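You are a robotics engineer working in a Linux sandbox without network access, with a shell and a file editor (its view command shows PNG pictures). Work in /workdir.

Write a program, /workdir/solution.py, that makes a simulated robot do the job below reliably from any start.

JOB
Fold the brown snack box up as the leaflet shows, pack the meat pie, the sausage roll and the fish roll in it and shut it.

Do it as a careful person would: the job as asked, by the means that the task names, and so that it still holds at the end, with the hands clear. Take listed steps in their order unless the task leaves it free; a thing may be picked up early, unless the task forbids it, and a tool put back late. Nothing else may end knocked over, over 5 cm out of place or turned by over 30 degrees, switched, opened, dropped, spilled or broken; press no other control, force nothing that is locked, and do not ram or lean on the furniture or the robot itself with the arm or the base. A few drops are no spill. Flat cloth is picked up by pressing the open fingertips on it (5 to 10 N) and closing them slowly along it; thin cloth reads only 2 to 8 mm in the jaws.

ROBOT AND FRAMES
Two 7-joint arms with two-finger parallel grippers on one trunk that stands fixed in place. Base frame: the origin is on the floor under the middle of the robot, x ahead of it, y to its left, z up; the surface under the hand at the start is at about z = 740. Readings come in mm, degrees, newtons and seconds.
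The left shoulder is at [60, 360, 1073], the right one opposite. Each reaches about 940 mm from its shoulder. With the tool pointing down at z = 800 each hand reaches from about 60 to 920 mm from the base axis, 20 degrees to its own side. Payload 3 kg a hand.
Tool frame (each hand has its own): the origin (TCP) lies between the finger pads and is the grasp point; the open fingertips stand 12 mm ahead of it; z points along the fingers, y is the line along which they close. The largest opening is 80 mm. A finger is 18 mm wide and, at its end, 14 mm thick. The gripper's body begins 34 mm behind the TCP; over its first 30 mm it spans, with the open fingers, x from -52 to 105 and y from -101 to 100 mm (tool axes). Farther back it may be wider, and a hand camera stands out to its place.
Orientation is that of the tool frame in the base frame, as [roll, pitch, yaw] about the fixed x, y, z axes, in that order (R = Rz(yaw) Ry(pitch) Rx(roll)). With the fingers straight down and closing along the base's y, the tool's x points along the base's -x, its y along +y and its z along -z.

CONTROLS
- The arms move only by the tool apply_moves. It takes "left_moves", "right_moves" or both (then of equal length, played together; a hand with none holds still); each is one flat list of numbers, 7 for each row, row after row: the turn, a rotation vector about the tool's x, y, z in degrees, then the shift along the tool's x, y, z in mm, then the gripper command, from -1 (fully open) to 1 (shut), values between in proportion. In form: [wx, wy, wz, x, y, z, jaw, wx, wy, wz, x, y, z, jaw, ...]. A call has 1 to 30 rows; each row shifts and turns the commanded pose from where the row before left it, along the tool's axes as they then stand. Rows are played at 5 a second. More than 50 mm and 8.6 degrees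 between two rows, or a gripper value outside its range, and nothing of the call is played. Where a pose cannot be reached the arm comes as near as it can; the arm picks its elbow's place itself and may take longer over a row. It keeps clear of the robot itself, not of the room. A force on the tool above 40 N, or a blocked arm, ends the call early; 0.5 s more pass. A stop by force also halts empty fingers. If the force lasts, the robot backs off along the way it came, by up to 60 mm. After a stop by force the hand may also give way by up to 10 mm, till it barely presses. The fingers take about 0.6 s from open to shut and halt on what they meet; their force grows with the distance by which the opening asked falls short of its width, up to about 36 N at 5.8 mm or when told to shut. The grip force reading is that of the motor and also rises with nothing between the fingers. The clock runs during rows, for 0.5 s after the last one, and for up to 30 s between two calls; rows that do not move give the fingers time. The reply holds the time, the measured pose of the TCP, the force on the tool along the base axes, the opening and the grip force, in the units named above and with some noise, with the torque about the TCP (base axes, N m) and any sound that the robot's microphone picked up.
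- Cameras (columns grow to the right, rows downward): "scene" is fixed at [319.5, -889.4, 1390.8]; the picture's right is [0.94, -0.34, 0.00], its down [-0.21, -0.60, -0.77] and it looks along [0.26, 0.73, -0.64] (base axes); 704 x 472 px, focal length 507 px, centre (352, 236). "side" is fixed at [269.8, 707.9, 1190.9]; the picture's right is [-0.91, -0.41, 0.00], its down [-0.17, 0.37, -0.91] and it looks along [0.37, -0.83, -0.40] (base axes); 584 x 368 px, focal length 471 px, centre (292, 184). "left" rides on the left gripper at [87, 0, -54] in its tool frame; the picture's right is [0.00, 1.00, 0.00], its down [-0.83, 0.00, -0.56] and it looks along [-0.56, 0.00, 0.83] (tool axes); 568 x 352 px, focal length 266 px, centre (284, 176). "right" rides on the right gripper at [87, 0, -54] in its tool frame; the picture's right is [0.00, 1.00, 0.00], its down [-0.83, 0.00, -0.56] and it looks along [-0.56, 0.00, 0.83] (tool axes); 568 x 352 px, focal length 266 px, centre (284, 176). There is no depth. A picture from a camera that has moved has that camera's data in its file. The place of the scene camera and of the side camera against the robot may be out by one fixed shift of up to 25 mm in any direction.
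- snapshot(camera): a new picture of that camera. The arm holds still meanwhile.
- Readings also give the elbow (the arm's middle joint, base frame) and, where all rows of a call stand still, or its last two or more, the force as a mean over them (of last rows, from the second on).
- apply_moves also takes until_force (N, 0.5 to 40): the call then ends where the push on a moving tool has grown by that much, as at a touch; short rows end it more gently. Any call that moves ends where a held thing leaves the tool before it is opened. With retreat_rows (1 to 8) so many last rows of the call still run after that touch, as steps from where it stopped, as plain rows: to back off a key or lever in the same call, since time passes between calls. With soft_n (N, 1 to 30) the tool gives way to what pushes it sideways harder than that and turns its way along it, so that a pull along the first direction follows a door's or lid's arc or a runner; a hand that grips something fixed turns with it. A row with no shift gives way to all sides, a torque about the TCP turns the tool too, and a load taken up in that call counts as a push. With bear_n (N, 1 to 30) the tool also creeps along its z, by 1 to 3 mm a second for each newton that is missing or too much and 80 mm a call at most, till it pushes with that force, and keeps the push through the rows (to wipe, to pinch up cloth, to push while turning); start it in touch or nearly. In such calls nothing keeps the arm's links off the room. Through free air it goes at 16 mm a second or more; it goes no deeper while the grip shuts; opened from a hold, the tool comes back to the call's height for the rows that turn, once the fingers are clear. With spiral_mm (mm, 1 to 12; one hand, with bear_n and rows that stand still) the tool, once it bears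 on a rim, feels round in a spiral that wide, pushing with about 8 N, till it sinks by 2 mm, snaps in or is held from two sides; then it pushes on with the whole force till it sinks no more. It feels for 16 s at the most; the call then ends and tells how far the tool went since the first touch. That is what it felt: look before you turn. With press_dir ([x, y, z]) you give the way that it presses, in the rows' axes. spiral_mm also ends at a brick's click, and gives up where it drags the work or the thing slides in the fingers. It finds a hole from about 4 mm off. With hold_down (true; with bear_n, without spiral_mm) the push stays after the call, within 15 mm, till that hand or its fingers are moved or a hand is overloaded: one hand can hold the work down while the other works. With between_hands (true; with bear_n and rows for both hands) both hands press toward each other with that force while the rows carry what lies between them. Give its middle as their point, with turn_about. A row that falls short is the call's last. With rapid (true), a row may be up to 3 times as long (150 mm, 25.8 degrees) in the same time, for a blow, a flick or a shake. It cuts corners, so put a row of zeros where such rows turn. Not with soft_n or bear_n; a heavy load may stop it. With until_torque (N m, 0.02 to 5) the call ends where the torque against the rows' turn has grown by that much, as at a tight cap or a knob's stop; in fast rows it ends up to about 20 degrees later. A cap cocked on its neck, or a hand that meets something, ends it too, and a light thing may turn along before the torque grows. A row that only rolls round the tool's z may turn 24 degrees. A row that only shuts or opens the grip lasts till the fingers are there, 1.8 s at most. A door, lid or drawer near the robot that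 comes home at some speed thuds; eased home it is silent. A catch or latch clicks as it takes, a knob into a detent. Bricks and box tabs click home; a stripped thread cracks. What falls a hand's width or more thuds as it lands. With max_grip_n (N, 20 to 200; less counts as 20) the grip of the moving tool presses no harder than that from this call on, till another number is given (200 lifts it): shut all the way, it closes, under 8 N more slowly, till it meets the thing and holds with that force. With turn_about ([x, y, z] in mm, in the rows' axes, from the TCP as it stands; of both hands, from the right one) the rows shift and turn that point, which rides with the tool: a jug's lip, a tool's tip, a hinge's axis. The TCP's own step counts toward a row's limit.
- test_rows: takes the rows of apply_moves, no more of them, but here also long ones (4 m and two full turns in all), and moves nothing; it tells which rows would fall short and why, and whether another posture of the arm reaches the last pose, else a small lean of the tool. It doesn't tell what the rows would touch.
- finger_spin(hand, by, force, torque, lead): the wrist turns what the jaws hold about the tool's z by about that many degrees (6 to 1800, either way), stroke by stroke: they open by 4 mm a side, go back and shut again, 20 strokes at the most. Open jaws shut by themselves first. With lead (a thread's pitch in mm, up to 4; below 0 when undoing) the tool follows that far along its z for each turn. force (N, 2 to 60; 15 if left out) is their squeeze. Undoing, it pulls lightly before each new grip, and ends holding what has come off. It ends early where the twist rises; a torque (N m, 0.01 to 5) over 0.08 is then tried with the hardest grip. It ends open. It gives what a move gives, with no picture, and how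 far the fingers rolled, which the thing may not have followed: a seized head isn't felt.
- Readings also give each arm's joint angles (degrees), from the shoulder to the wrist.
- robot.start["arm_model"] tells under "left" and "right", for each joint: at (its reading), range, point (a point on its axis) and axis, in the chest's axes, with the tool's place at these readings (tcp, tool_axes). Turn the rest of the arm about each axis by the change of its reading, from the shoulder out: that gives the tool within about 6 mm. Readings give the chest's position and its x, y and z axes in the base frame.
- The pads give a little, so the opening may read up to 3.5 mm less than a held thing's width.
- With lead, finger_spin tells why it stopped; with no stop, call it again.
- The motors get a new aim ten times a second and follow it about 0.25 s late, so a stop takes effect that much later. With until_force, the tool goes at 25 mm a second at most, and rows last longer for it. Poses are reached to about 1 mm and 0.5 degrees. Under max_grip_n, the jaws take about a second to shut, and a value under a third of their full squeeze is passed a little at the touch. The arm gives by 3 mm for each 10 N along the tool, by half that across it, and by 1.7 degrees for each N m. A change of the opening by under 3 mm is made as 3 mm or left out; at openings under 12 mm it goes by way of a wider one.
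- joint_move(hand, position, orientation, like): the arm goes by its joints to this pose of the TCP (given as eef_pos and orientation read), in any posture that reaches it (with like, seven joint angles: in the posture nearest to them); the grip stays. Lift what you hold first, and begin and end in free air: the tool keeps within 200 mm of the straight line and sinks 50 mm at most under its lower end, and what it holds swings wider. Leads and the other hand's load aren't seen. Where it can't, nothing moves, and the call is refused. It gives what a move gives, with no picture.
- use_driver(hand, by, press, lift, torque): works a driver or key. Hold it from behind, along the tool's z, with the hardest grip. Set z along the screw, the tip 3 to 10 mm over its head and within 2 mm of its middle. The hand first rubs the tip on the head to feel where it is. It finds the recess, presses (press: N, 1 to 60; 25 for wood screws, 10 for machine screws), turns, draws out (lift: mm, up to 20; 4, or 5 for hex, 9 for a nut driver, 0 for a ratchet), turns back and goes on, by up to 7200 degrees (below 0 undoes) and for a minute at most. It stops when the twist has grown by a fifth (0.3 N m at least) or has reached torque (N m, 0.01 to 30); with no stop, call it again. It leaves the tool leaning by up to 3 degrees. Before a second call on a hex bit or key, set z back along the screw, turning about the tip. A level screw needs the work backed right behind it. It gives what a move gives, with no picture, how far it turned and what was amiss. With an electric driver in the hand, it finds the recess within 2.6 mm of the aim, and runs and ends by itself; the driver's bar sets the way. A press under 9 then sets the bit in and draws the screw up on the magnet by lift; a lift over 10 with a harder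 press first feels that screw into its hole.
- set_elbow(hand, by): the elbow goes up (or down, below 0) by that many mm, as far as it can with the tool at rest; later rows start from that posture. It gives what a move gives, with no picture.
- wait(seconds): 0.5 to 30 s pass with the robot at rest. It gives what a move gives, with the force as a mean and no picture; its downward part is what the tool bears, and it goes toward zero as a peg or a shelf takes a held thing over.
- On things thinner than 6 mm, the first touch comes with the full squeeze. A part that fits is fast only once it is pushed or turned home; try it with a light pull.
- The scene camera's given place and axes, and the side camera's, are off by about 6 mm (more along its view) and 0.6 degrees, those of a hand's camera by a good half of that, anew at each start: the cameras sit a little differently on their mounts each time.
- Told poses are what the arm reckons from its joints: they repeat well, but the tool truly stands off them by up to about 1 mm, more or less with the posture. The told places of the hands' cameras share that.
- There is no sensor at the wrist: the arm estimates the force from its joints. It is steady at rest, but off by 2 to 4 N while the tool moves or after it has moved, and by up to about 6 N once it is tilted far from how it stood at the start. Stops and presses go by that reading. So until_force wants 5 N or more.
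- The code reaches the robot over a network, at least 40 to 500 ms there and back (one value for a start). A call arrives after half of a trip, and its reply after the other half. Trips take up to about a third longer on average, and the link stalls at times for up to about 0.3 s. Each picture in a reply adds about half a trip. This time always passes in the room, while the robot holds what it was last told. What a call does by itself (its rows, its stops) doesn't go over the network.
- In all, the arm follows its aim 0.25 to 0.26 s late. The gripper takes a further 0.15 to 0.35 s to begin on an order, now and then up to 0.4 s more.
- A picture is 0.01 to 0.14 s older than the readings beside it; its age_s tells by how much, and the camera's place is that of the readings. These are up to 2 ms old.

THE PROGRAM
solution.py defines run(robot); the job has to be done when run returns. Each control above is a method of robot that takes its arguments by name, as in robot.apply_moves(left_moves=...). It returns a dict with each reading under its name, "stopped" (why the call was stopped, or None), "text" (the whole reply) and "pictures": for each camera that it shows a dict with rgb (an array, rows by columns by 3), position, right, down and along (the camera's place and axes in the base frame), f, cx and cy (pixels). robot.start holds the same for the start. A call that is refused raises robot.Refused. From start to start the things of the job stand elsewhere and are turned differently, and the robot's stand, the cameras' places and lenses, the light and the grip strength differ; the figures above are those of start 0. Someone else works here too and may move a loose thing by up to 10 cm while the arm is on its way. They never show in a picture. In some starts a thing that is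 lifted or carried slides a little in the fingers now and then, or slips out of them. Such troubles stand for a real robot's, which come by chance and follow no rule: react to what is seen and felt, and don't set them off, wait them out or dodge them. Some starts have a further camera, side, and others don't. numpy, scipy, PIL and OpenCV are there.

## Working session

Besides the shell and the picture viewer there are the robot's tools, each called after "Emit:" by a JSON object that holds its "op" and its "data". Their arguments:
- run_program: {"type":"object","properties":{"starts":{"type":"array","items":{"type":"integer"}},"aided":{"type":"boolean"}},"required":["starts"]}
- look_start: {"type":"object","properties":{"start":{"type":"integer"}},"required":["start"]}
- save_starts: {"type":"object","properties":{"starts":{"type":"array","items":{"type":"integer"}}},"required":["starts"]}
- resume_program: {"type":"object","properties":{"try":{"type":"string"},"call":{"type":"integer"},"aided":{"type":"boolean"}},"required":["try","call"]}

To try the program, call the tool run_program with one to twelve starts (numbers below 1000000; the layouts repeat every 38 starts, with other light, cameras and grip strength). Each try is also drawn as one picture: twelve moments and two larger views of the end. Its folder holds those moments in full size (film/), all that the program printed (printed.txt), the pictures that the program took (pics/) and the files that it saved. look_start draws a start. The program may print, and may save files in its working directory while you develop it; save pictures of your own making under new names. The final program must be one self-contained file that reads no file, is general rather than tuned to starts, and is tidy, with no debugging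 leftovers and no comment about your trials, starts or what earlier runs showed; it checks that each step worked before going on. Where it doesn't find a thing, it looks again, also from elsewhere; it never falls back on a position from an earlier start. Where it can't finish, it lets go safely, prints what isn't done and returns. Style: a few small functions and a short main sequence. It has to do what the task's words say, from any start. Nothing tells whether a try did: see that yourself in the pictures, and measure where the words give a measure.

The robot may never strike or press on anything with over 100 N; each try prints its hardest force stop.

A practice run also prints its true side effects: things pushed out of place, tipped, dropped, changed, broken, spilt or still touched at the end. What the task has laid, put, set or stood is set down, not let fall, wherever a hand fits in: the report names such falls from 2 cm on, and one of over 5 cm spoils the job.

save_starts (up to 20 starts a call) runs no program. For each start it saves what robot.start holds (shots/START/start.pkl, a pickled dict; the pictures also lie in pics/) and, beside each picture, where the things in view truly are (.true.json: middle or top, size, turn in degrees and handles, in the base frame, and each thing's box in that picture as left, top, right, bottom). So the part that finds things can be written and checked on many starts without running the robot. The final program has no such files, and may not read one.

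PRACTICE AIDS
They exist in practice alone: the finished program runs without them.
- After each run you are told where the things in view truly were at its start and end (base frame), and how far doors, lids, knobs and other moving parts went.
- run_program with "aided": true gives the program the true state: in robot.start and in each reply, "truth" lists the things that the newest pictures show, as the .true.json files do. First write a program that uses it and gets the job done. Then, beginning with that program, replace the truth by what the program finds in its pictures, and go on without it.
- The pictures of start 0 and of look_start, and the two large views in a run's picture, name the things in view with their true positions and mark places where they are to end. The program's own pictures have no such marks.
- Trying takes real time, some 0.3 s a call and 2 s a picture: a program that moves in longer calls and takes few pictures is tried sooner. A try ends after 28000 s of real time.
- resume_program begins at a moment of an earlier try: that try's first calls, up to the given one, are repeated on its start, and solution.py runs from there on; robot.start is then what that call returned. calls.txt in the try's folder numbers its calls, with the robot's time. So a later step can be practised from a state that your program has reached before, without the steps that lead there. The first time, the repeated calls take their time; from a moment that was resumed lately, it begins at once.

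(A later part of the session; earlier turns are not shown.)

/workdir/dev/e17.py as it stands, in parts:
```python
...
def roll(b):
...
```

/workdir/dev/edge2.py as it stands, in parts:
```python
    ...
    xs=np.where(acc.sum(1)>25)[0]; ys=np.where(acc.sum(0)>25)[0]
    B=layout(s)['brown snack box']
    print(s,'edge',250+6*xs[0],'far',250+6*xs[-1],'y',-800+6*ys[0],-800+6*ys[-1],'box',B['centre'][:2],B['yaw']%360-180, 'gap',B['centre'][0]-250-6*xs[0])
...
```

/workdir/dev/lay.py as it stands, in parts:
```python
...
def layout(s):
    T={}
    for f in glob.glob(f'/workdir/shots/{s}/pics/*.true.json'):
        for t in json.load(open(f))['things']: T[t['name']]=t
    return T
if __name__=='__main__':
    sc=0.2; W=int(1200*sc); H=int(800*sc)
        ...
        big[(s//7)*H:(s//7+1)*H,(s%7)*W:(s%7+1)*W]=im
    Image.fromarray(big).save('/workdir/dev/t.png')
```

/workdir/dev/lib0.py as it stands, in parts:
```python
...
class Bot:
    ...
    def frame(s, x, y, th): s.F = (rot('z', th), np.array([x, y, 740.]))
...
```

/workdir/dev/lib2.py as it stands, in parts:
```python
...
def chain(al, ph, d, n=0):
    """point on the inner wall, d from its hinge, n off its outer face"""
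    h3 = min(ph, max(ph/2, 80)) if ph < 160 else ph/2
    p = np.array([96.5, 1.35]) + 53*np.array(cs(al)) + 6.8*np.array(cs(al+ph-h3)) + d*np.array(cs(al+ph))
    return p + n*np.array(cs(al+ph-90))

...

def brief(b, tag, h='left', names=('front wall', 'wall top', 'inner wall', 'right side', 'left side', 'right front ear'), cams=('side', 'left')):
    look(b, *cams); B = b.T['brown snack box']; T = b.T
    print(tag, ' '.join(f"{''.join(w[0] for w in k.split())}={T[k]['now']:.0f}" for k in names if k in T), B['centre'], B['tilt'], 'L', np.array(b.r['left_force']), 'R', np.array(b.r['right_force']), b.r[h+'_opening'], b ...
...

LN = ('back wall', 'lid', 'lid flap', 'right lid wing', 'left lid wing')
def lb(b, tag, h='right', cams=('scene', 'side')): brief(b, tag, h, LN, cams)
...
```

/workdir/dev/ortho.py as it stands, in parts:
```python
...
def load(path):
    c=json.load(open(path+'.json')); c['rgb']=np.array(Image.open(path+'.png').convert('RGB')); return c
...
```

```bash
cd /workdir; grep -h -E "creased|front|end|rest|swept" runs/041_start18/printed.txt runs/046_start18/printed.txt | cut -c1-220 | head -30; ls runs/046_start18/pics | head -5; cat runs/046_start18/pics/$(ls runs/046_start18/pics | head -1); mkdir -p src; cat > src/a_head.py <<'E'
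"""Fold the snack box, pack the three pastries in it and shut it.

Lengths are in mm and angles in degrees; z is the height over the table. Most poses are given in the box's frame:
its origin is the middle of the box's floor, y points to the front wall and x to the side wall far from the robot.
"""
import cv2
import numpy as np
from scipy import ndimage, optimize
from scipy.spatial.transform import Rotation

TABLE = np.array([0, 0, 740.])
SHOULDER = {'left': np.array([60, 360]), 'right': np.array([60, -360])}
HANDS = tuple(SHOULDER)
HALF = 1.35  # half the card's thickness


class Failed(Exception):
    """A move or a search did not work out."""


def turn(x=0., y=0., z=0.):
    return cv2.Rodrigues(np.radians([x, y, z]))[0]


def unit(angle):
    return np.array([np.cos(np.radians(angle)), np.sin(np.radians(angle))])


def placed(points, frame):
    """Points of the plane, given in a frame (x, y, angle), in the base frame."""
    return np.asarray(points) @ turn(z=frame[2])[:2, :2].T + frame[:2]


def blank():
    """The cut card. Each panel has a parent, a crease (a point of it and the way across it) and an outline."""
    def whole(half):
        return half + [(-x, y) for x, y in half[::-1]]
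    panels = {
        'floor': (None, None, whole([(91.5, 96.5), (91.5, -96.6)])),
        'front wall': ('floor', (0, 96.5, 90), whole([(91.5, 96.5), (91.5, 149.5)])),
        'inner wall': ('front wall', (0, 149.5, 90), whole([(88.5, 149.5), (86, 209), (68, 209), (66, 212), (35, 212),
                                                            (33, 209)])),
        'back wall': ('floor', (0, -96.6, -90), whole([(90, -96.6), (90, -149.6)])),
        'lid': ('back wall', (0, -149.6, -90), whole([(87.1, -149.6), (87.1, -332.6)])),
        'flap': ('lid', (0, -332.6, -90), whole([(81, -332.6), (71, -377)]))}
    for name, s in (('near', -1), ('far', 1)):
        side = [(91.5, 93.2), (144.7, 93.2), (144.7, -93.2), (91.5, -93.2)]
        wing = [(87.1, -155), (100, -159), (112, -171), (122, -187), (130, -206), (130, -308), (87.1, -325)]
        panels[name + ' side'] = ('floor', (91.5 * s, 0, 90 - 90 * s), np.multiply(side, (s, 1)))
        panels[name + ' wing'] = ('lid', (87.1 * s, 0, 90 - 90 * s), np.multiply(wing, (s, 1)))
        for end, e in (('front', 1), ('back', -1)):
            ear = [(93.5, 93.2), (93.5, 152), (132, 152), (142, 134), (142, 93.2)]
            panels[f'{name} {end} ear'] = (name + ' side', (0, 93.2 * e, 90 * e), np.multiply(ear, (s, e)))
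    return panels


PANELS = blank()
CREASES = list(PANELS)[1:]
E
cat > src/b_vision.py <<'E'


# ---------------------------------------------------------------- seeing

class View:
    """A hand camera's picture, sorted into green table and warm-coloured things on it."""

    def __init__(self, hand, picture, mount):
        self.hand, self.picture, self.mount = hand, picture, mount
        self.rgb = picture['rgb'].astype(np.float32)
        smooth = cv2.GaussianBlur(self.rgb, (0, 0), 1)
        red, green, blue = np.moveaxis(smooth / (smooth.sum(2, keepdims=True) + 12), 2, 0)
        self.green = ndimage.binary_opening((green - red > 0.04) & (green - blue > 0.04), iterations=2)
        self.warm = (red - green > 0.03) & (red - blue > 0.11)
        self.table = np.zeros(self.green.shape, np.uint8)
        if self.green.any():
            cv2.fillConvexPoly(self.table, cv2.convexHull(cv2.findNonZero(self.green.astype(np.uint8))), 1)
        self.votes = (self.warm * self.table - 1. * self.green).astype(np.float32)

    def camera(self):
        axes = np.array([self.picture[k] for k in ('right', 'down', 'along')], float).T
        return axes @ turn(*self.mount[3:]), self.picture['position'] - TABLE + axes @ self.mount[:3]

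    def project(self, points):
        axes, place = self.camera()
        p, c = (points - place) @ axes, self.picture
        return p[..., :2] * c['f'] / np.maximum(p[..., 2:], 20) + (c['cx'] - 0.5, c['cy'] - 0.5)

    def ground(self, pixels, z):
        """Where the rays of these pixels meet the height z."""
        axes, place = self.camera()
        c = self.picture
        rays = np.insert((pixels - (c['cx'] - 0.5, c['cy'] - 0.5)) / c['f'], 2, 1, axis=-1) @ axes.T
        return place[:2] + rays[..., :2] * (z - place[2]) / rays[..., 2:]

    def cover(self, outlines):
        mask = np.zeros(self.green.shape, np.uint8)
        for outline in outlines:
            cv2.fillPoly(mask, [np.round(16 * self.project(outline)).astype(np.int32)], 1, shift=4)
        return mask


def sample(image, pixels):
    return ndimage.map_coordinates(image, [pixels[..., 1], pixels[..., 0]], np.float32, order=1)


def panel_frames(state):
    """Each panel's axes and origin, for a state made of the box's x, y, angle and the angles of its creases."""
    frames = {'floor': (turn(z=state[2]), np.array([state[0], state[1], HALF]))}
    for name, angle in zip(CREASES, state[3:]):
        parent, (x, y, way), _ = PANELS[name]
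        axes, origin = frames[parent]
        fold = turn(*unit(way - 90) * angle)
        frames[name] = axes @ fold, origin + axes @ ((x, y, 0) - fold @ (x, y, 0))
    return frames


def outlines(state):
    return [PANELS[name][2] @ axes[:, :2].T + origin for name, (axes, origin) in panel_frames(state).items()]


def rim():
    """Points along all panels' edges: the panel's number, the point, the way along the edge and the way out."""
    rows = []
    for k, (_, _, outline) in enumerate(PANELS.values()):
        outline = np.array(outline, float)
        sense = np.sign(cv2.contourArea(outline.astype(np.float32), True))
        for a, b in zip(outline, np.roll(outline, -1, 0)):
            length = np.linalg.norm(b - a)
            dx, dy = (b - a) / length
            rows += [(k, *(a + s * np.array([dx, dy])), dx, dy, sense * dy, -sense * dx)
                     for s in np.arange(4, length - 3, 7)]
    rows = np.array(rows)
    return rows[:, 0].astype(int), rows[:, 1:3], rows[:, 3:5], rows[:, 5:]


RIM = rim()


def rim_points(state):
    """The rim in the base frame: points, ways along, ways out and the panels' normals."""
    axes, origins = (np.array(part)[RIM[0]] for part in zip(*panel_frames(state).values()))
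    points, along, out = (np.einsum('nij,nj->ni', axes[:, :, :2], part) for part in RIM[1:])
    return points + origins, along, out, axes[:, :, 2]


def match_edges(view, state, reach):
    """Find the card's border with the table near each rim point that the model shows against the table."""
    points, along, out, normals = rim_points(state)
    pixels = view.project(points)
    across = (view.project(points + along) - pixels)[:, ::-1] * (1, -1)
    across /= np.linalg.norm(across, axis=1, keepdims=True) + 1e-9
    across *= np.sign(((view.project(points + out) - pixels) * across).sum(1, keepdims=True))
    faces = HALF * normals * np.sign(((view.project(points + normals) - pixels) * across).sum(1, keepdims=True))
    pixels = view.project(points + faces)
    free = sample(view.cover(outlines(state)), pixels + 3 * across) < 0.1
    steps = np.arange(-reach - 3, reach + 3.1, 0.5)
    line = pixels[:, None] + steps[:, None] * across[:, None]
    tint = sample(view.rgb[..., 1] - view.rgb[..., 0], line)
    fits = (sample(view.warm, line[:, :-12]) > 0.9) & (sample(view.green, line[:, 12:]) > 0.9)
    fits &= (tint[:, 5:-7] < 0) & (tint[:, 7:-5] > 0)
    cost = np.where(fits, np.abs(steps[6:-6]), np.inf)
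    found = np.flatnonzero(free & np.isfinite(cost.min(1)))
    first = cost[found].argmin(1)
    window = tint[found[:, None], first[:, None] + np.arange(13)]
    inside, outside = window[:, :2].mean(1, keepdims=True), window[:, -2:].mean(1, keepdims=True)
    shift = steps[first] - 0.25 + 0.5 * ((outside - window) / (outside - inside + 1e-6)).clip(0, 1).sum(1)
    return found, faces[found], across[found], pixels[found] + shift[:, None] * across[found]


def fit_edges(views, state, slack, calibrate=False):
    """Refine the state (and the cameras' mounts) on the card's borders. Returns it and how many points agree."""
    mounts = list({view.hand: view.mount for view in views}.values()) if calibrate else []
    prior = np.concatenate([state, *mounts])
    slack = np.concatenate([slack] + [(5, 5, 10, 0.6, 0.6, 0.6)] * len(mounts))

    def misses(values):
        for k, mount in enumerate(mounts):
            mount[:] = values[len(state) + 6 * k:][:6]
        points = rim_points(values[:len(state)])[0]
        return np.concatenate([((view.project(points[found] + faces) - seen) * across).sum(1)
                               for view, (found, faces, across, seen) in zip(views, matches)])

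    values = prior.copy()
    for reach in (14, 10, 6, 4, 3, 3):
        matches = [match_edges(view, values[:len(state)], reach) for view in views]
        miss = misses(values)
        slopes = np.array([misses(values + 0.05 * step) - miss for step in np.eye(len(values))]).T / 0.05
        change = np.zeros(len(values))
        for _ in range(4):
            weighted = slopes.T / (1 + ((miss + slopes @ change) * 4 / reach) ** 2)
            change = np.linalg.solve(weighted @ slopes + np.diag(slack ** -2.),
                                     (prior - values) / slack ** 2 - weighted @ miss)
        values += change
        miss = misses(values)
    return values[:len(state)], int((np.abs(miss) < 1).sum())


def overlap(views, state):
    shapes = outlines(state)
    return sum(float((view.votes * view.cover(shapes)).sum()) for view in views)


def settle(views, state):
    """Shift and turn the model till it covers the most card and the least table."""
    best = overlap(views, state)
    for size in (24, 12, 6, 3):
        steps = np.eye(3, len(state)) * [[size], [size], [size / 4]]
        while True:
            score, trial = max(((overlap(views, state + step), state + step) for step in (*steps, *-steps)),
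                               key=lambda pair: pair[0])
            if score <= best:
                break
            best, state = score, trial
    return state


def search(views, state):
    """Try the model everywhere on the table."""
    grid = np.mgrid[400:860:20, -400:200:20].reshape(2, -1).T
    results = []
    for angle in range(-60, 61, 6):
        points, _, out, _ = rim_points(np.r_[0, 0, angle, state[3:]])
        inner = (points - 14 * out)[::6] + np.insert(grid, 2, 0, axis=1)[:, None]
        scores = sum(sample(view.votes, view.project(inner)).sum(1) for view in views)
        results.append((scores.max(), *grid[scores.argmax()], angle))
    trials = [settle(views, np.r_[pose, state[3:]]) for _, *pose in sorted(results)[-3:]]
    return max(trials, key=lambda trial: overlap(views, trial))
E
cat > dev/tv1.py <<'E'
import pickle,time,sys
exec(open('/workdir/src/a_head.py').read()+open('/workdir/src/b_vision.py').read())
from PIL import Image
np.set_printoptions(precision=2,suppress=True,linewidth=160)
def trueframe(T):
    T={t['name'].replace('brown snack box ',''):t for t in T}
    A=[(0,0)];B=[T['brown snack box']['centre'][:2]]
    for k,v in {'back wall': (0,-96.5), 'front wall': (0,96.5), 'right side': (-91.5,0), 'left side': (91.5,0)}.items():
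        if k in T: A.append(v);B.append(T[k]['pivot'][:2])
    for k,v in {'lid':(0,-241.2),'lid flap':(0,-354.7),'inner wall':(0,182.6)}.items():
        if k in T: A.append(v);B.append(T[k]['centre'][:2])
    A=np.array(A,float);B=np.array(B,float);a=A-A.mean(0);b=B-B.mean(0)
    th=np.degrees(np.arctan2((a[:,0]*b[:,1]-a[:,1]*b[:,0]).sum(),(a*b).sum()))
    return np.r_[B.mean(0)-turn(z=th)[:2,:2]@A.mean(0),th]
def draw(v,st,reach=3):
    im=cv2.resize(v.picture['rgb'],None,fx=2,fy=2,interpolation=cv2.INTER_CUBIC)
    for o in outlines(st): cv2.polylines(im,[np.round(16*(2*v.project(o)+.5)).astype(np.int32)],True,(0,0,255),1,cv2.LINE_AA,4)
    for p in match_edges(v,st,reach)[3]: cv2.circle(im,tuple(int(round(x)) for x in 2*p+.5),1,(255,0,0),-1)
    return im
if __name__=='__main__':
  res=[]
  for s in (34,28,5,16,35,27,10,22):
    V=pickle.load(open(f'/workdir/runs/081_start{s}/views.pkl','rb')); M={h:np.zeros(6) for h in HANDS}
    t0=time.time(); views=[View(h,p,M[h]) for h,p,_,_ in V]; tf=trueframe(sum((v[3] for v in V),[]))
    st=search(views[:2],np.zeros(3+len(CREASES))); t1=time.time()
    sl=np.r_[50,50,20,np.full(len(CREASES),0.05)]
    s1,n1=fit_edges(views,st,sl); s2,n2=fit_edges(views,s1,sl,True); s2,n2=fit_edges(views,s2,sl,True)
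    each=[fit_edges([v],s2,sl) for v in views]
    print(s,'true',tf,'coarse',st[:3]-tf,'uncal',s1[:3]-tf,n1,'cal',s2[:3]-tf,n2,f'{t1-t0:.1f} {time.time()-t1:.1f}s'); print('   ',M['left'],M['right'],[e[1] for e in each])
    for v in views:
        f,fa,ac,se=match_edges(v,s2,3); P=rim_points(s2)[0][f]+fa
        sc=((v.project(P+rim_points(s2)[2][f])-v.project(P))*ac).sum(1)
        res+=list(zip(f,((se-v.project(P))*ac).sum(1)/sc,sc))
    if s==35: Image.fromarray(np.vstack([np.hstack([draw(v,s2) for v in views[i:i+2]]) for i in (0,2)])).resize((1704,1056)).save('/workdir/dev/t.png')
  res=np.array(res); keys={}
  for i,r,sc in res:
      i=int(i); keys.setdefault((list(PANELS)[RIM[0][i]],*np.round(RIM[3][i],2)),[]).append((r,*RIM[1][i]))
  for k,v in keys.items():
      v=np.array(v)
      if len(v)>10: print(k[0],np.array(k[1:]),v[:,1:].mean(0).round(),len(v),np.median(v[:,0]).round(2))
E
python dev/tv1.py
```

```text
[74] creased wt=9 rs=86 rbe=-19 lfe=1 rfe=-19 [495.0, -113.0, 742.0] -179.0 0
[100] creased rfe=-19 rs=86 ls=9 wt=9 llw=1 rbe=-19 lfe=1 [495.0, -114.0, 741.0] -179.0 0
[122] swept rfe=-19 lbe=-28 rs=86 ls=147 wt=9 llw=1 rbe=-19 lfe=-28 [493.0, -114.0, 741.0] -180.0 0
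[126] rest rfe=-19 lbe=-12 rs=86 ls=85 wt=9 llw=1 rbe=-19 lfe=-12 [493.0, -115.0, 741.0] -180.0 0
[154] rest ls=85 rs=86 lbe=80 rfe=-19 wt=2 lfe=-12 iw=-1 rbe=-19 llw=1 [494.0, -114.0, 742.0] -179.0 0
[171] rest ls=85 rs=87 lbe=80 rfe=-19 wt=2 lfe=-12 iw=-1 rbe=81 llw=1 [493.0, -113.0, 742.0] 180.0 0
[195] rest rbe=81 iw=-2 wt=8 lbe=80 rs=87 lfe=80 rfe=-19 ls=86 llw=1 [494.0, -115.0, 742.0] 179.0 0
[212] rest rbe=81 iw=-1 wt=8 lbe=80 rs=87 lfe=80 rfe=81 ls=85 llw=1 [490.0, -115.0, 742.0] -179.0 0
[214] end rfe=81 wt=8 lfe=80 rbe=81 iw=-1 rs=87 lbe=80 llw=1 ls=85 [489.0, -115.0, 742.0] -179.0 0
[77] creased rbe=-19 rs=87 wt=16 lfe=1 rfe=-19 [496.0, -110.0, 742.0] -178.0 0
[102] creased rfe=-19 rs=86 ls=16 wt=16 rbe=-19 llw=1 lfe=1 [496.0, -110.0, 741.0] -178.0 0
[124] swept rfe=-19 rs=86 lbe=-42 ls=150 wt=16 rbe=-19 llw=1 lfe=-42 [496.0, -111.0, 741.0] -178.0 0
[128] rest rfe=-19 rs=86 lbe=-18 ls=87 wt=16 rbe=-19 llw=1 lfe=-18 [496.0, -111.0, 741.0] -178.0 0
[174] front rfe=80 wt=16 lfe=79 rs=87 rbe=-19 lbe=-18 llw=1 [494.0, -113.0, 742.0] -177.0 0
[215] end rbe=79 lfe=79 rfe=80 wt=16 lbe=78 rs=87 ls=87 llw=1 [490.0, -110.0, 742.0] -178.0 0
rest fw=0 wt=82 iw=2 rs=87 ls=87 rfe=81 [491.0, -110.0, 742.0] 0 L [ 1.4  0.3 -2.1] R [-1.7 -1.3 14.8] 0.0 20.3
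rest fw=49 wt=81 iw=-1 rs=83 ls=87 rfe=81 [492.0, -111.0, 742.0] 0 L [ 0.  -0.8  0.1] R [-0.7 -3.4 14. ] 30.4 0.0
032_right.json
032_right.png
033_scene.json
033_scene.png
034_side.json
{"position": [255.0, -150.1, 848.1], "right": [-0.0212, 0.9998, -0.0007], "down": [0.5119, 0.0115, 0.8589], "along": [0.8587, 0.0178, -0.512], "f": 265.7, "cx": 284.0, "cy": 176.0, "age_s": 0.03}34 true [ 676.64 -123.36   16.08] coarse [-2.64  0.36  0.42] uncal [-2.23 -0.87  0.09] 457 cal [-1.09 -2.29 -0.22] 624 1.0 1.4s
    [-0.38 -0.54  4.71 -0.21 -0.32  0.13] [-2.97  0.39 -2.55  0.05  0.05  0.43] [148, 191, 147, 139]
28 true [ 731.88 -231.38   -0.65] coarse [ 5.12 -2.62 -0.85] uncal [-0.48  0.1  -0.28] 330 cal [-0.89 -2.1  -0.21] 593 0.9 1.4s
    [ 0.52 -2.98 13.4   0.26 -0.21  0.56] [ 1.69 -3.23  0.15 -0.17 -0.33 -0.13] [127, 216, 117, 128]
5 true [650.38   4.82 -30.88] coarse [-7.38 -1.82  0.88] uncal [-5.52  2.37  1.3 ] 226 cal [-1.58  0.02  0.28] 670 0.8 1.5s
    [ 1.89  4.93 -0.2  -0.31  0.45 -0.14] [-2.86 -1.42 -1.24 -0.23  0.49 -0.1 ] [163, 190, 180, 163]
16 true [ 599.77 -290.78   -2.34] coarse [ 5.23 -0.22  0.09] uncal [ 1.81 -0.1   0.32] 164 cal [ 1.02 -1.07 -0.01] 569 0.9 1.4s
    [ 0.62  1.41 -5.96  0.42  0.32  0.05] [ 1.74  0.3   0.93  0.61 -0.25 -0.21] [91, 215, 129, 138]
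35 true [ 632.6  -260.33  -33.54] coarse [ 1.4   0.33 -0.21] uncal [-1.15  0.66  0.33] 195 cal [-0.32 -0.19  0.28] 469 0.7 1.1s
    [ 0.74 -2.65  1.84  0.16 -0.13 -0.26] [-5.78 -0.53  5.31 -0.09  0.12  0.02] [100, 153, 97, 116]
27 true [569.1  -94.71  29.6 ] coarse [-0.1   0.71  0.4 ] uncal [0.17 0.13 0.08] 477 cal [ 1.93 -0.36 -0.05] 712 0.8 1.4s
    [ 0.76 -1.61 -1.24 -0.15  0.13  0.2 ] [-6.48  1.05  0.56 -0.09  0.26  0.48] [155, 207, 164, 192]
10 true [719.76 -16.06   7.29] coarse [-0.76 -0.94  0.21] uncal [ 0.37 -0.63  0.18] 575 cal [0.41 0.64 0.12] 717 0.8 1.4s
    [ 2.5  -0.25  6.41 -0.1  -0.12 -0.13] [-0.66 -1.08  1.28 -0.15  0.15 -0.06] [176, 202, 164, 189]
22 true [ 562.47 -247.34   -0.11] coarse [ 6.53 -6.66  0.11] uncal [ 2.28 -5.96  0.99] 221 cal [ 0.15 -2.27 -0.12] 572 0.6 1.0s
    [ 2.13 -1.64  9.5   0.    0.07  0.  ] [-2.98 -4.15 -3.03  0.23  0.37  0.57] [87, 195, 154, 141]
inner wall [1.   0.04] [ 87. 181.] 209 0.33
inner wall [0. 1.] [  1. 210.] 657 -0.6
inner wall [-1.    0.04] [-87. 182.] 220 0.24
lid [1. 0.] [  87. -326.] 26 0.45
lid [-0. -1.] [  63. -333.] 17 0.12
flap [ 0.98 -0.22] [  76. -354.] 102 0.25
flap [-0. -1.] [   3. -377.] 304 -0.49
near side [-1. -0.] [-145.    2.] 725 -0.2
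near wing [-0.85  0.53] [-116. -177.] 44 0.34
near front ear [0. 1.] [-111.  152.] 142 1.8
near back ear [-0. -1.] [-118. -152.] 66 0.53
near back ear [-0.87 -0.49] [-136. -145.] 48 0.02
near back ear [-1.  0.] [-142. -116.] 121 0.38
far side [1. 0.] [145.  -0.] 739 -0.18
far wing [0.71 0.71] [ 106. -165.] 30 0.65
far wing [0.85 0.53] [ 116. -177.] 45 1.05
far wing [0.92 0.39] [ 125. -194.] 46 1.74
far wing [1. 0.] [ 130. -253.] 263 1.88
far wing [ 0.37 -0.93] [ 110. -316.] 96 0.32
far front ear [-0.  1.] [112. 152.] 143 2.03
far front ear [0.87 0.49] [136. 145.] 60 1.04
far front ear [1. 0.] [142. 116.] 135 0.56
far back ear [ 0. -1.] [ 118. -152.] 74 0.24
far back ear [ 0.87 -0.49] [ 136. -145.] 51 0.19
far back ear [ 1. -0.] [ 142. -116.] 135 0.48
flap [-0.98 -0.22] [ -76. -356.] 83 0.07
near wing [-0.71  0.71] [-106. -165.] 21 0.09
near wing [-0.92  0.39] [-125. -194.] 44 1.04
near wing [-1. -0.] [-130. -252.] 262 1.67
near wing [-0.37 -0.93] [-109. -316.] 82 0.27
near front ear [-0.87  0.49] [-136.  145.] 48 0.83
near front ear [-1. -0.] [-142.  115.] 131 0.58
```

```bash
cd /workdir; python - <<'E'
s=open('src/a_head.py').read()
s=s.replace("[(87.1, -155), (100, -159), (112, -171), (122, -187), (130, -206), (130, -308), (87.1, -325)]","[(87.1, -155), (100, -159), (112.5, -170), (123, -186), (132, -206), (132, -308), (87.1, -325)]")
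s=s.replace("""        for end, e in (('front', 1), ('back', -1)):
            ear = [(93.5, 93.2), (93.5, 152), (132, 152), (142, 134), (142, 93.2)]""","""        for end, e, tip in (('front', 1, 154.3), ('back', -1, 152.6)):
            ear = [(93.5, 93.2), (93.5, tip), (132, tip), (142.7, tip - 19), (142.7, 93.2)]""")
open('src/a_head.py','w').write(s)
E
cat >> dev/tv1.py <<'E'
  allp=[]
  for i,r,sc in res:
      i=int(i)
      if sc>0.5: allp.append((i,r))
  allp=np.array(allp)
  for name in ('far wing','near wing','inner wall','flap'):
      k=list(PANELS).index(name); print(name,[(tuple(RIM[1][i].round().astype(int).tolist()),round(float(np.median(allp[allp[:,0]==i,1])),1)) for i in np.flatnonzero(RIM[0]==k) if (allp[:,0]==i).sum()>5 and RIM[1][i][0]*(-1 if 'near' in name else 1)>0])
E
python dev/tv1.py
```

```text
34 true [ 676.64 -123.36   16.08] coarse [-2.64  0.36  0.42] uncal [-2.12 -1.23  0.03] 470 cal [-0.96 -2.77 -0.23] 660 1.0 1.4s
    [ 0.1  -0.15  4.51 -0.2  -0.38  0.15] [-0.32  0.58 -3.48  0.08 -0.22  0.46] [155, 203, 158, 143]
28 true [ 731.88 -231.38   -0.65] coarse [ 5.12 -2.62 -0.85] uncal [-0.26 -0.12 -0.2 ] 334 cal [-0.89 -2.78 -0.2 ] 634 0.9 1.4s
    [ 0.57 -3.43 13.63  0.17 -0.23  0.62] [ 2.82 -3.98 -0.49 -0.22 -0.44 -0.1 ] [137, 226, 129, 141]
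5 true [650.38   4.82 -30.88] coarse [-4.38 -1.82  0.13] uncal [-5.32  1.8   1.2 ] 232 cal [-1.42 -0.16  0.18] 779 0.9 1.5s
    [ 2.3   3.83 -0.41 -0.46  0.41 -0.03] [-2.52 -0.7  -2.74 -0.15  0.44  0.02] [177, 220, 203, 180]
16 true [ 599.77 -290.78   -2.34] coarse [ 6.23 -0.22  0.09] uncal [ 2.49 -0.73  0.51] 215 cal [ 0.86 -1.42 -0.01] 604 1.0 1.4s
    [ 0.81  0.4  -5.84  0.3   0.29  0.09] [ 2.21 -0.38  0.05  0.55 -0.29 -0.18] [97, 225, 140, 144]
35 true [ 632.6  -260.33  -33.54] coarse [ 1.4   0.33 -0.21] uncal [-1.67  0.43  0.22] 203 cal [-0.97 -0.23  0.26] 492 0.9 1.4s
    [ 0.51 -4.16  3.43 -0.02 -0.13 -0.21] [-4.12 -0.51  4.75 -0.07 -0.   -0.05] [106, 159, 106, 121]
27 true [569.1  -94.71  29.6 ] coarse [-0.1   0.71  0.4 ] uncal [ 0.24 -0.16  0.08] 471 cal [ 2.18 -0.68 -0.06] 772 0.9 1.4s
    [ 1.14 -1.42 -1.46 -0.16  0.11  0.18] [-4.61  1.09 -0.27 -0.09  0.05  0.48] [163, 219, 178, 212]
10 true [719.76 -16.06   7.29] coarse [-0.76 -0.94  0.21] uncal [ 0.6  -0.72  0.26] 606 cal [0.78 0.51 0.17] 780 0.8 1.5s
    [ 2.73 -0.02  6.2  -0.09 -0.12 -0.12] [ 1.05 -0.07 -0.2  -0.05  0.   -0.05] [185, 211, 191, 194]
22 true [ 562.47 -247.34   -0.11] coarse [ 6.53 -6.66  0.11] uncal [ 2.55 -6.02  1.18] 218 cal [ 0.05 -2.49 -0.12] 643 0.9 1.4s
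    [ 1.92 -2.91  9.46 -0.13  0.09  0.02] [-2.69 -4.4  -3.89  0.2   0.34  0.61] [100, 223, 163, 156]
inner wall [1.   0.04] [ 87. 182.] 207 0.46
inner wall [0. 1.] [  1. 210.] 658 -0.17
inner wall [-1.    0.04] [-87. 183.] 220 0.34
lid [1. 0.] [  87. -326.] 26 0.67
lid [-0. -1.] [  62. -333.] 16 0.51
flap [ 0.98 -0.22] [  76. -354.] 102 0.44
flap [-0. -1.] [   3. -377.] 304 -0.12
near side [-1. -0.] [-145.    2.] 725 -0.01
near wing [-0.84  0.55] [-117. -176.] 44 -0.25
near front ear [0. 1.] [-111.  154.] 145 0.1
near back ear [-0. -1.] [-118. -153.] 65 -0.25
near back ear [-0.87 -0.49] [-137. -143.] 72 -0.09
near back ear [-1.  0.] [-143. -115.] 121 0.06
far side [1. 0.] [145.  -0.] 738 -0.01
far wing [0.66 0.75] [ 107. -165.] 27 0.07
far wing [0.84 0.55] [ 117. -176.] 45 0.0
far wing [0.91 0.41] [ 128. -196.] 69 0.36
far wing [1. 0.] [ 132. -253.] 264 0.26
far wing [ 0.35 -0.94] [ 112. -316.] 96 0.21
far front ear [-0.  1.] [112. 154.] 143 0.13
far front ear [0.87 0.49] [137. 145.] 89 0.21
far front ear [1. 0.] [143. 114.] 161 0.21
far back ear [ 0. -1.] [ 118. -153.] 76 -0.18
far back ear [ 0.87 -0.49] [ 137. -143.] 77 0.03
far back ear [ 1. -0.] [ 143. -115.] 135 0.03
flap [-0.98 -0.22] [ -76. -356.] 83 0.55
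near wing [-0.66  0.75] [-107. -165.] 21 0.11
near wing [-0.91  0.41] [-128. -196.] 66 0.18
near wing [-1. -0.] [-132. -252.] 262 0.13
near wing [-0.35 -0.94] [-111. -316.] 82 0.13
near front ear [-0.87  0.49] [-137.  145.] 72 -0.01
near front ear [-1. -0.] [-143.  113.] 158 0.09
far wing [((115, -173), -0.1), ((119, -179), -0.1), ((132, -210), 0.1), ((128, -309), -0.1), ((122, -312), 0.2), ((115, -314), 0.2), ((109, -317), 0.4), ((102, -319), 0.6), ((96, -322), 0.6)]
near wing [((-103, -162), 0.2), ((-108, -166), 0.1), ((-115, -173), -0.2), ((-119, -179), -0.3), ((-125, -190), -0.0), ((-128, -196), 0.2), ((-130, -202), 0.6), ((-132, -210), 0.1), ((-132, -217), 0.0), ((-132, -224), 0.1), ((-132, -231), 0.0), ((-132, -238), 0.0), ((-132, -245), 0.1), ((-132, -252), 0.1), ((-132, -259), 0.1), ((-132, -266), 0.1), ((-132, -273), 0.0), ((-132, -280), -0.0), ((-132, -287), -0.1), ((-132, -294), 0.0), ((-128, -309), -0.1), ((-122, -312), -0.2), ((-115, -314), 0.0), ((-109, -317), 0.2), ((-102, -319), 0.4), ((-96, -322), 0.3)]
inner wall [((88, 160), 0.6), ((88, 167), 0.6), ((87, 174), 0.7), ((87, 181), 0.6), ((87, 188), 0.5), ((87, 195), 0.3), ((86, 202), 0.3), ((82, 209), -0.2), ((75, 209), -0.1), ((62, 212), -0.1), ((55, 212), -0.1), ((48, 212), -0.1), ((41, 212), -0.1), ((29, 209), -0.0), ((22, 209), -0.0), ((15, 209), -0.0), ((8, 209), -0.1), ((1, 209), -0.1)]
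flap []
```

View /workdir/dev/t.png

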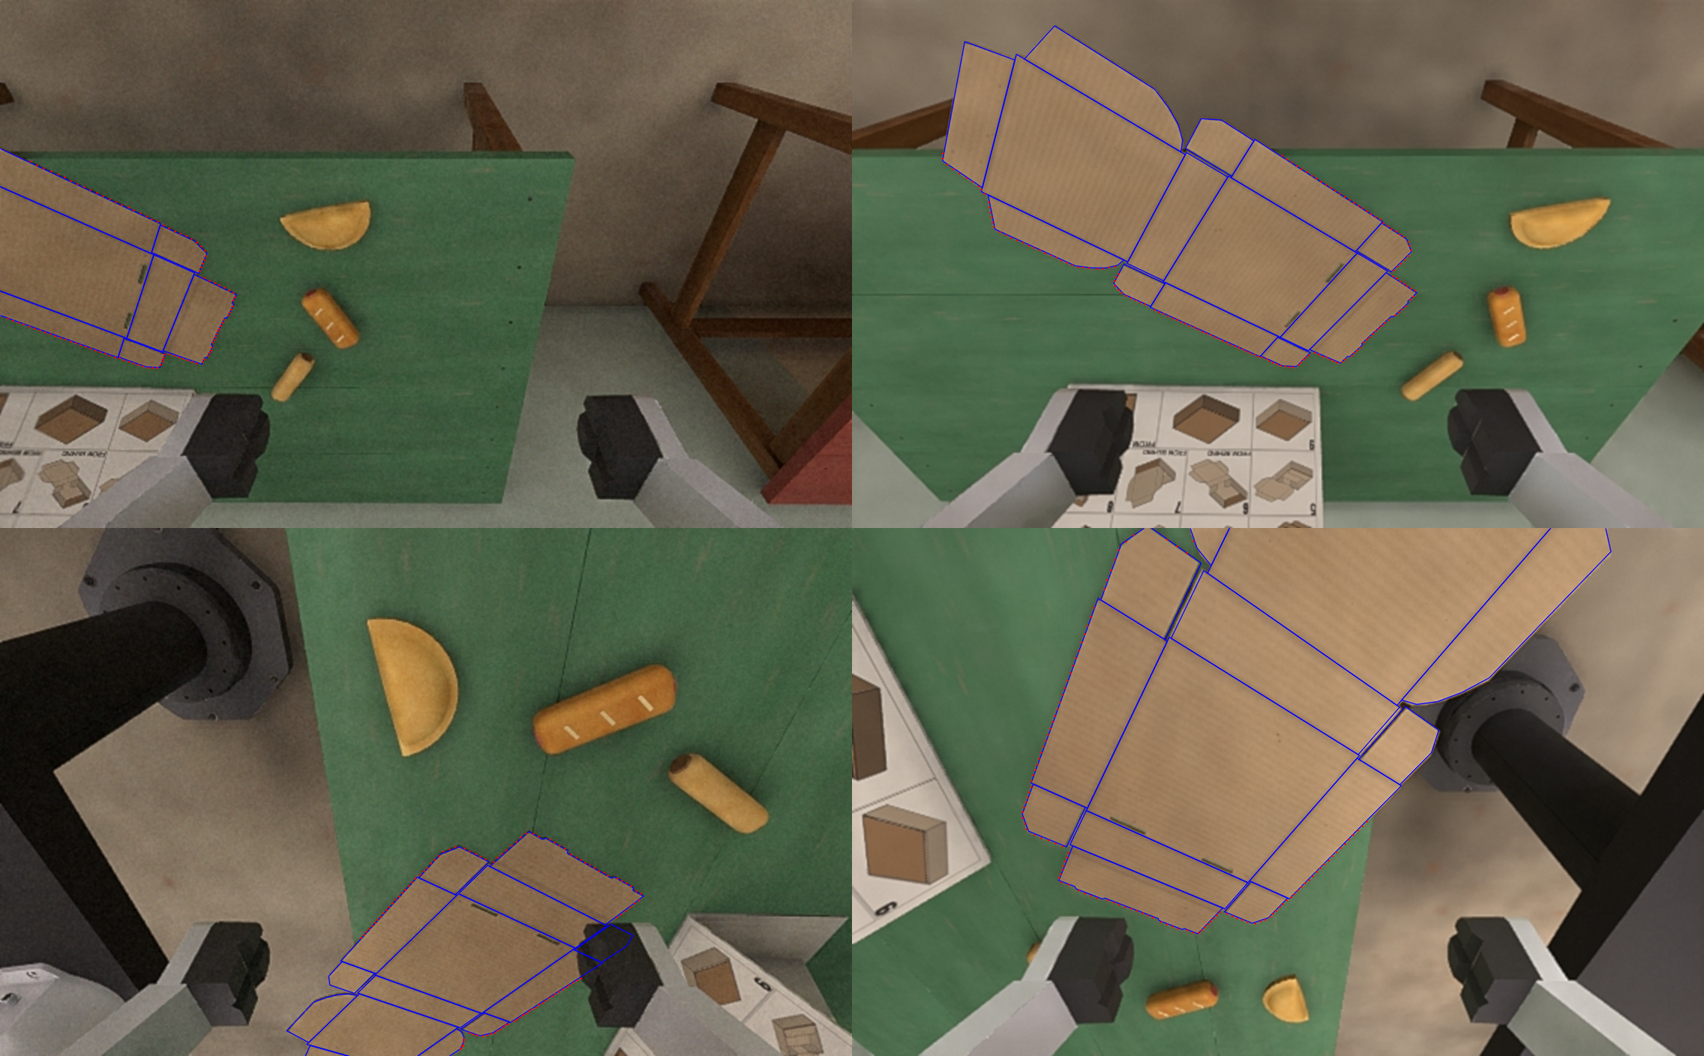

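```bash
cd /workdir; ls runs/078_start18/pics | grep left.png | tr '\n' ' '; python - <<'E'
import glob,numpy as np,cv2,pickle
from PIL import Image
fs=sorted(glob.glob('runs/078_start18/pics/*left.png'))
ims=[np.array(Image.open(f).convert('RGB')) for f in [fs[i] for i in (-12,-11,-7,-6,-3,-2)]]
V=[pickle.load(open(f'runs/081_start{s}/views.pkl','rb'))[0][1]['rgb'] for s in (34,16,22)]
ims+=V
def sat(im):
    s=cv2.GaussianBlur(im.astype(np.float32),(0,0),1); s/=s.sum(2,keepdims=True)+12
    return cv2.applyColorMap(np.clip((0.3-s[...,2])/0.2*255,0,255).astype(np.uint8),cv2.COLORMAP_TURBO)[...,::-1]
a=np.vstack([np.hstack(ims[i:i+3]) for i in (0,3,6)]); b=np.vstack([np.hstack([sat(x) for x in ims[i:i+3]]) for i in (3,6)])
Image.fromarray(np.vstack([a,b])).resize((1363,1408)).save('dev/t.png')
E
python - <<'E'
import sys; sys.path.insert(0,'/workdir/dev')
from lay import *
S=set()
for s in range(38):
    T=layout(s)
    for n in ('meat pie','sausage roll','fish roll'):
        t=T[n]; S.add((n,*t['size'])); d=np.array(t['centre'][:2])-[60,360]
        if np.linalg.norm(d)>770: print(s,n,t['centre'],round(np.linalg.norm(d)),'axis-radial',round((t['yaw']-np.degrees(np.arctan2(d[1],d[0]))+90)%180-90))
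print(S)
E
```

```text
367_left.png 387_left.png 393_left.png 395_left.png 397_left.png 399_left.png 407_left.png 410_left.png 413_left.png 415_left.png 417_left.png 424_left.png 427_left.png 429_left.png 431_left.png 433_left.png 441_left.png 444_left.png 0 sausage roll [784.0, 65.0, 753.0] 782 axis-radial -59
2 sausage roll [793.0, 120.0, 753.0] 771 axis-radial 44
6 sausage roll [818.0, 57.0, 753.0] 816 axis-radial -74
16 meat pie [760.0, 27.0, 753.0] 775 axis-radial 0
25 sausage roll [829.0, 206.0, 753.0] 784 axis-radial -83
26 fish roll [816.0, 130.0, 752.0] 790 axis-radial 33
28 sausage roll [857.0, 64.0, 753.0] 850 axis-radial 72
31 fish roll [858.0, 128.0, 752.0] 831 axis-radial 37
32 fish roll [837.0, 307.0, 752.0] 779 axis-radial 18
34 fish roll [796.0, 133.0, 752.0] 770 axis-radial 39
35 fish roll [839.0, 12.0, 752.0] 853 axis-radial -11
37 fish roll [824.0, 169.0, 752.0] 788 axis-radial -80
{('fish roll', 115.0, 30.0, 25.0), ('meat pie', 112.0, 57.0, 26.0), ('sausage roll', 105.0, 38.0, 27.0)}
```

View /workdir/dev/t.png

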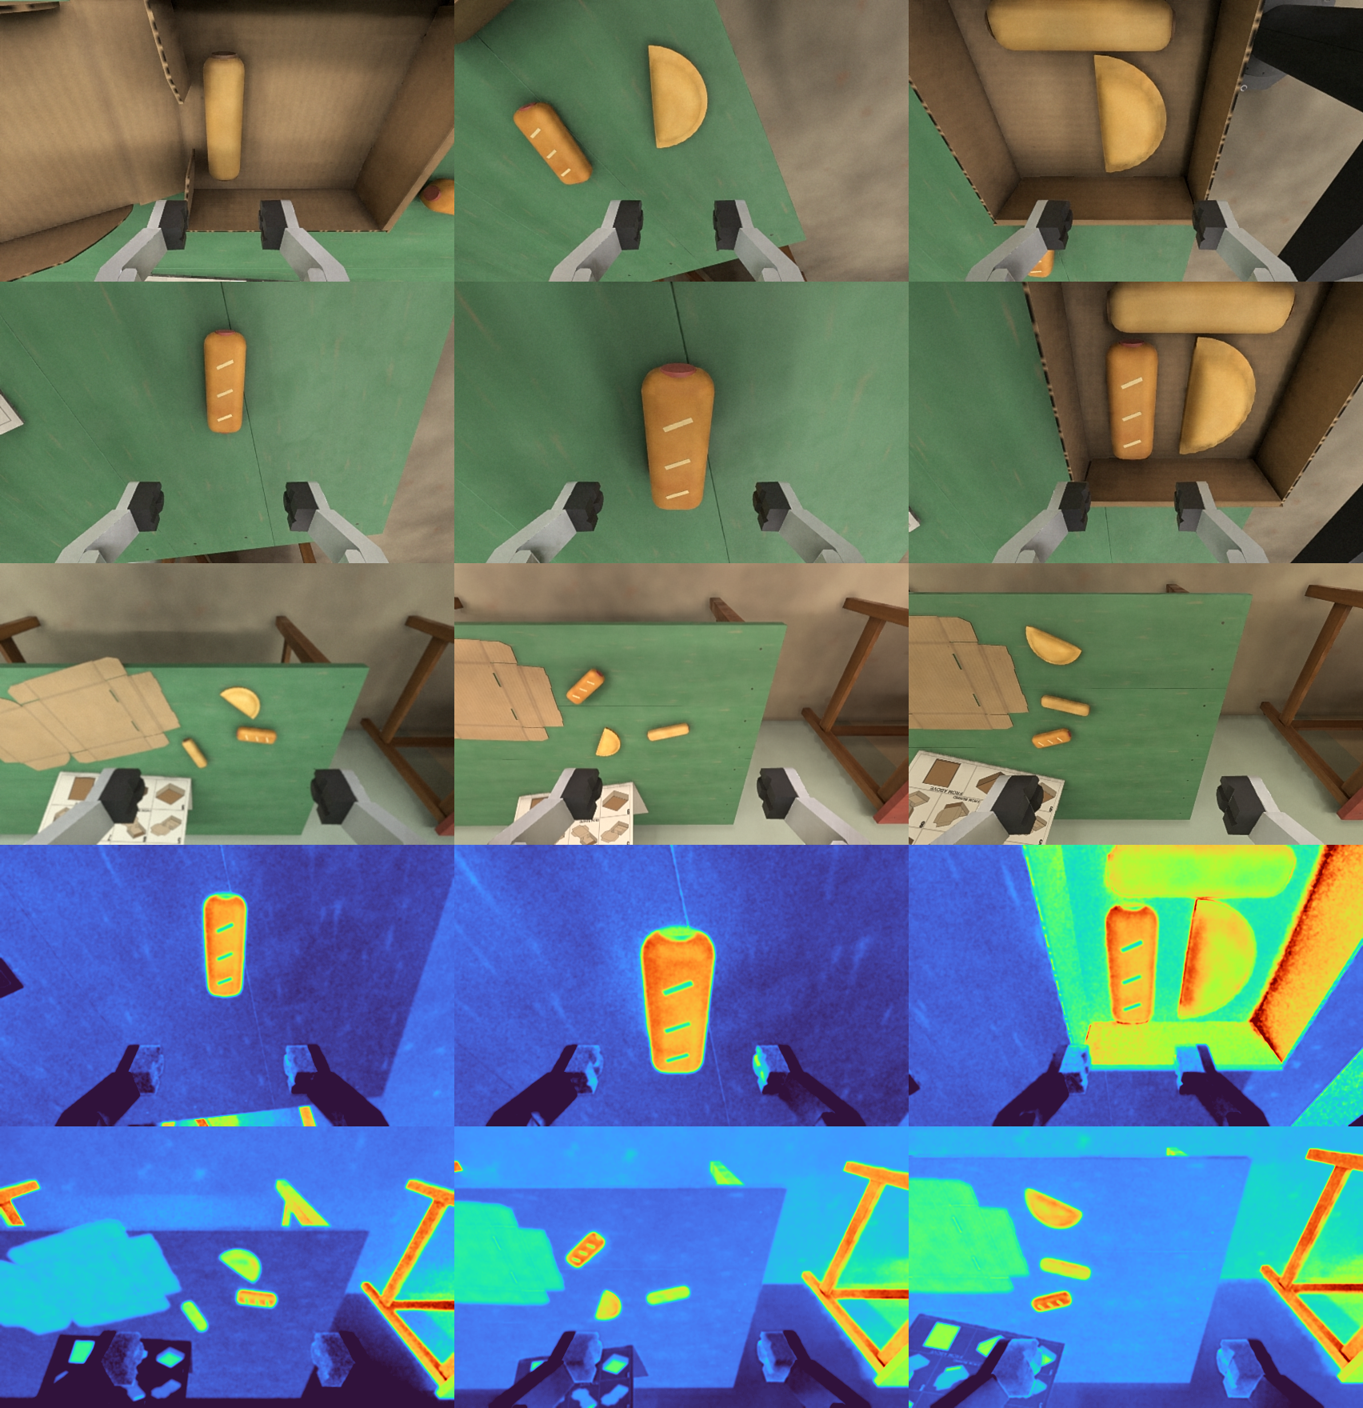

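```bash
cd /workdir; cat > src/c_pastry.py <<'E'


def blobs(view, state):
    """The pastry-like things in a view, each as (x, y, way of its length), length, width and redness."""
    box = view.cover(outlines(state)) > 0
    yellow = cv2.GaussianBlur(view.rgb[..., 0] - view.rgb[..., 2], (0, 0), 1)
    card = np.median(yellow[box & view.warm]) if (box & view.warm).any() else 0
    near_box = ndimage.binary_dilation(box, iterations=4)
    mask = ndimage.binary_fill_holes(view.warm & np.where(near_box, yellow > 1.45 * card, view.table > 0))
    labels, count = ndimage.label(ndimage.binary_opening(mask, iterations=2))
    for k in np.flatnonzero(np.bincount(labels.ravel())[1:] > 80) + 1:
        blob = labels == k
        ring = ndimage.binary_dilation(blob, iterations=6) & ~ndimage.binary_dilation(blob, iterations=3)
        border = view.ground(cv2.findNonZero(blob.astype(np.uint8))[:, 0], 12).astype(np.float32)
        middle, (length, width), way = cv2.minAreaRect(border)
        if width > length:
            length, width, way = width, length, way + 90
        red, green, blue = np.median(view.rgb[blob], axis=0)
        if (view.green | near_box)[ring].mean() > 0.5 and 80 < length < 160 and 20 < width < 85:
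            yield np.array([*middle, way]), length, width, (red - green) / (red - blue)
E
cat > dev/tv2.py <<'E'
import pickle,time,sys,json,glob
exec(open('/workdir/src/a_head.py').read()+open('/workdir/src/b_vision.py').read()+open('/workdir/src/c_pastry.py').read())
np.set_printoptions(precision=2,suppress=True,linewidth=160)
sys.path.insert(0,'/workdir/dev'); from lay import layout
K=('meat pie','sausage roll','fish roll'); D={k:[] for k in K+('none',)}
for s in range(38):
    T=layout(s); B=T['brown snack box']; st=np.r_[B['centre'][:2],B['yaw']-180,np.zeros(13)]
    S=pickle.load(open(f'/workdir/shots/{s}/start.pkl','rb')); P=[(h,S['pictures'][h]) for h in HANDS]
    for f in glob.glob(f'/workdir/runs/081_start{s}/views.pkl'): P+=[v[:2] for v in pickle.load(open(f,'rb'))]
    for h,p in P:
        v=View(h,p,np.zeros(6))
        for c,l,w,red in blobs(v,st):
            k=min(K,key=lambda k:np.linalg.norm(c[:2]-T[k]['centre'][:2])); d=c[:2]-T[k]['centre'][:2]
            off=c[:2]-p['position'][:2]; ang=np.degrees(np.arctan2(np.linalg.norm(off),p['position'][2]-752))
            D[k if np.linalg.norm(d)<40 else 'none'].append((l,w,red,np.linalg.norm(d),abs((c[2]-T[k]['yaw']+90)%180-90),ang,s))
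for k,v in D.items():
    v=np.array(v); print(k,len(v))
    if len(v): print(np.percentile(v[:,:6],[0,5,50,95,100],axis=0))
print(D['none'])
E
python dev/tv2.py
```

```text
meat pie 56
[[ 82.37  21.66   0.3    0.83   0.03   9.99]
 [103.74  40.57   0.33   1.29   0.05  13.48]
 [112.1   58.41   0.39   4.54   0.4   29.37]
 [117.79  64.47   0.43  22.59   7.9   60.12]
 [124.67  81.02   0.46  32.98  37.11  61.95]]
sausage roll 77
[[ 88.11  30.73   0.41   1.25   0.01  17.88]
 [107.01  40.29   0.44   1.95   0.05  25.19]
 [115.45  47.49   0.47   6.01   0.43  44.16]
 [132.61  60.82   0.51  14.51   1.4   60.59]
 [137.71  76.68   0.54  23.45  26.81  66.77]]
fish roll 82
[[ 86.96  30.27   0.31   0.27   0.     8.28]
 [104.47  31.07   0.33   1.78   0.02  20.3 ]
 [122.52  34.92   0.39   6.08   0.36  48.25]
 [134.92  47.26   0.43  16.88   1.11  60.81]
 [141.87  51.32   0.47  20.23  15.05  67.48]]
none 1
[[100.05  51.9    0.42  41.46  33.94  65.63]
 [100.05  51.9    0.42  41.46  33.94  65.63]
 [100.05  51.9    0.42  41.46  33.94  65.63]
 [100.05  51.9    0.42  41.46  33.94  65.63]
 [100.05  51.9    0.42  41.46  33.94  65.63]]
[(100.0457992553711, 51.89982223510742, np.float32(0.4181818), np.float64(41.46241227570836), np.float64(33.94247817993164), np.float64(65.6271271964088), 27)]
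```

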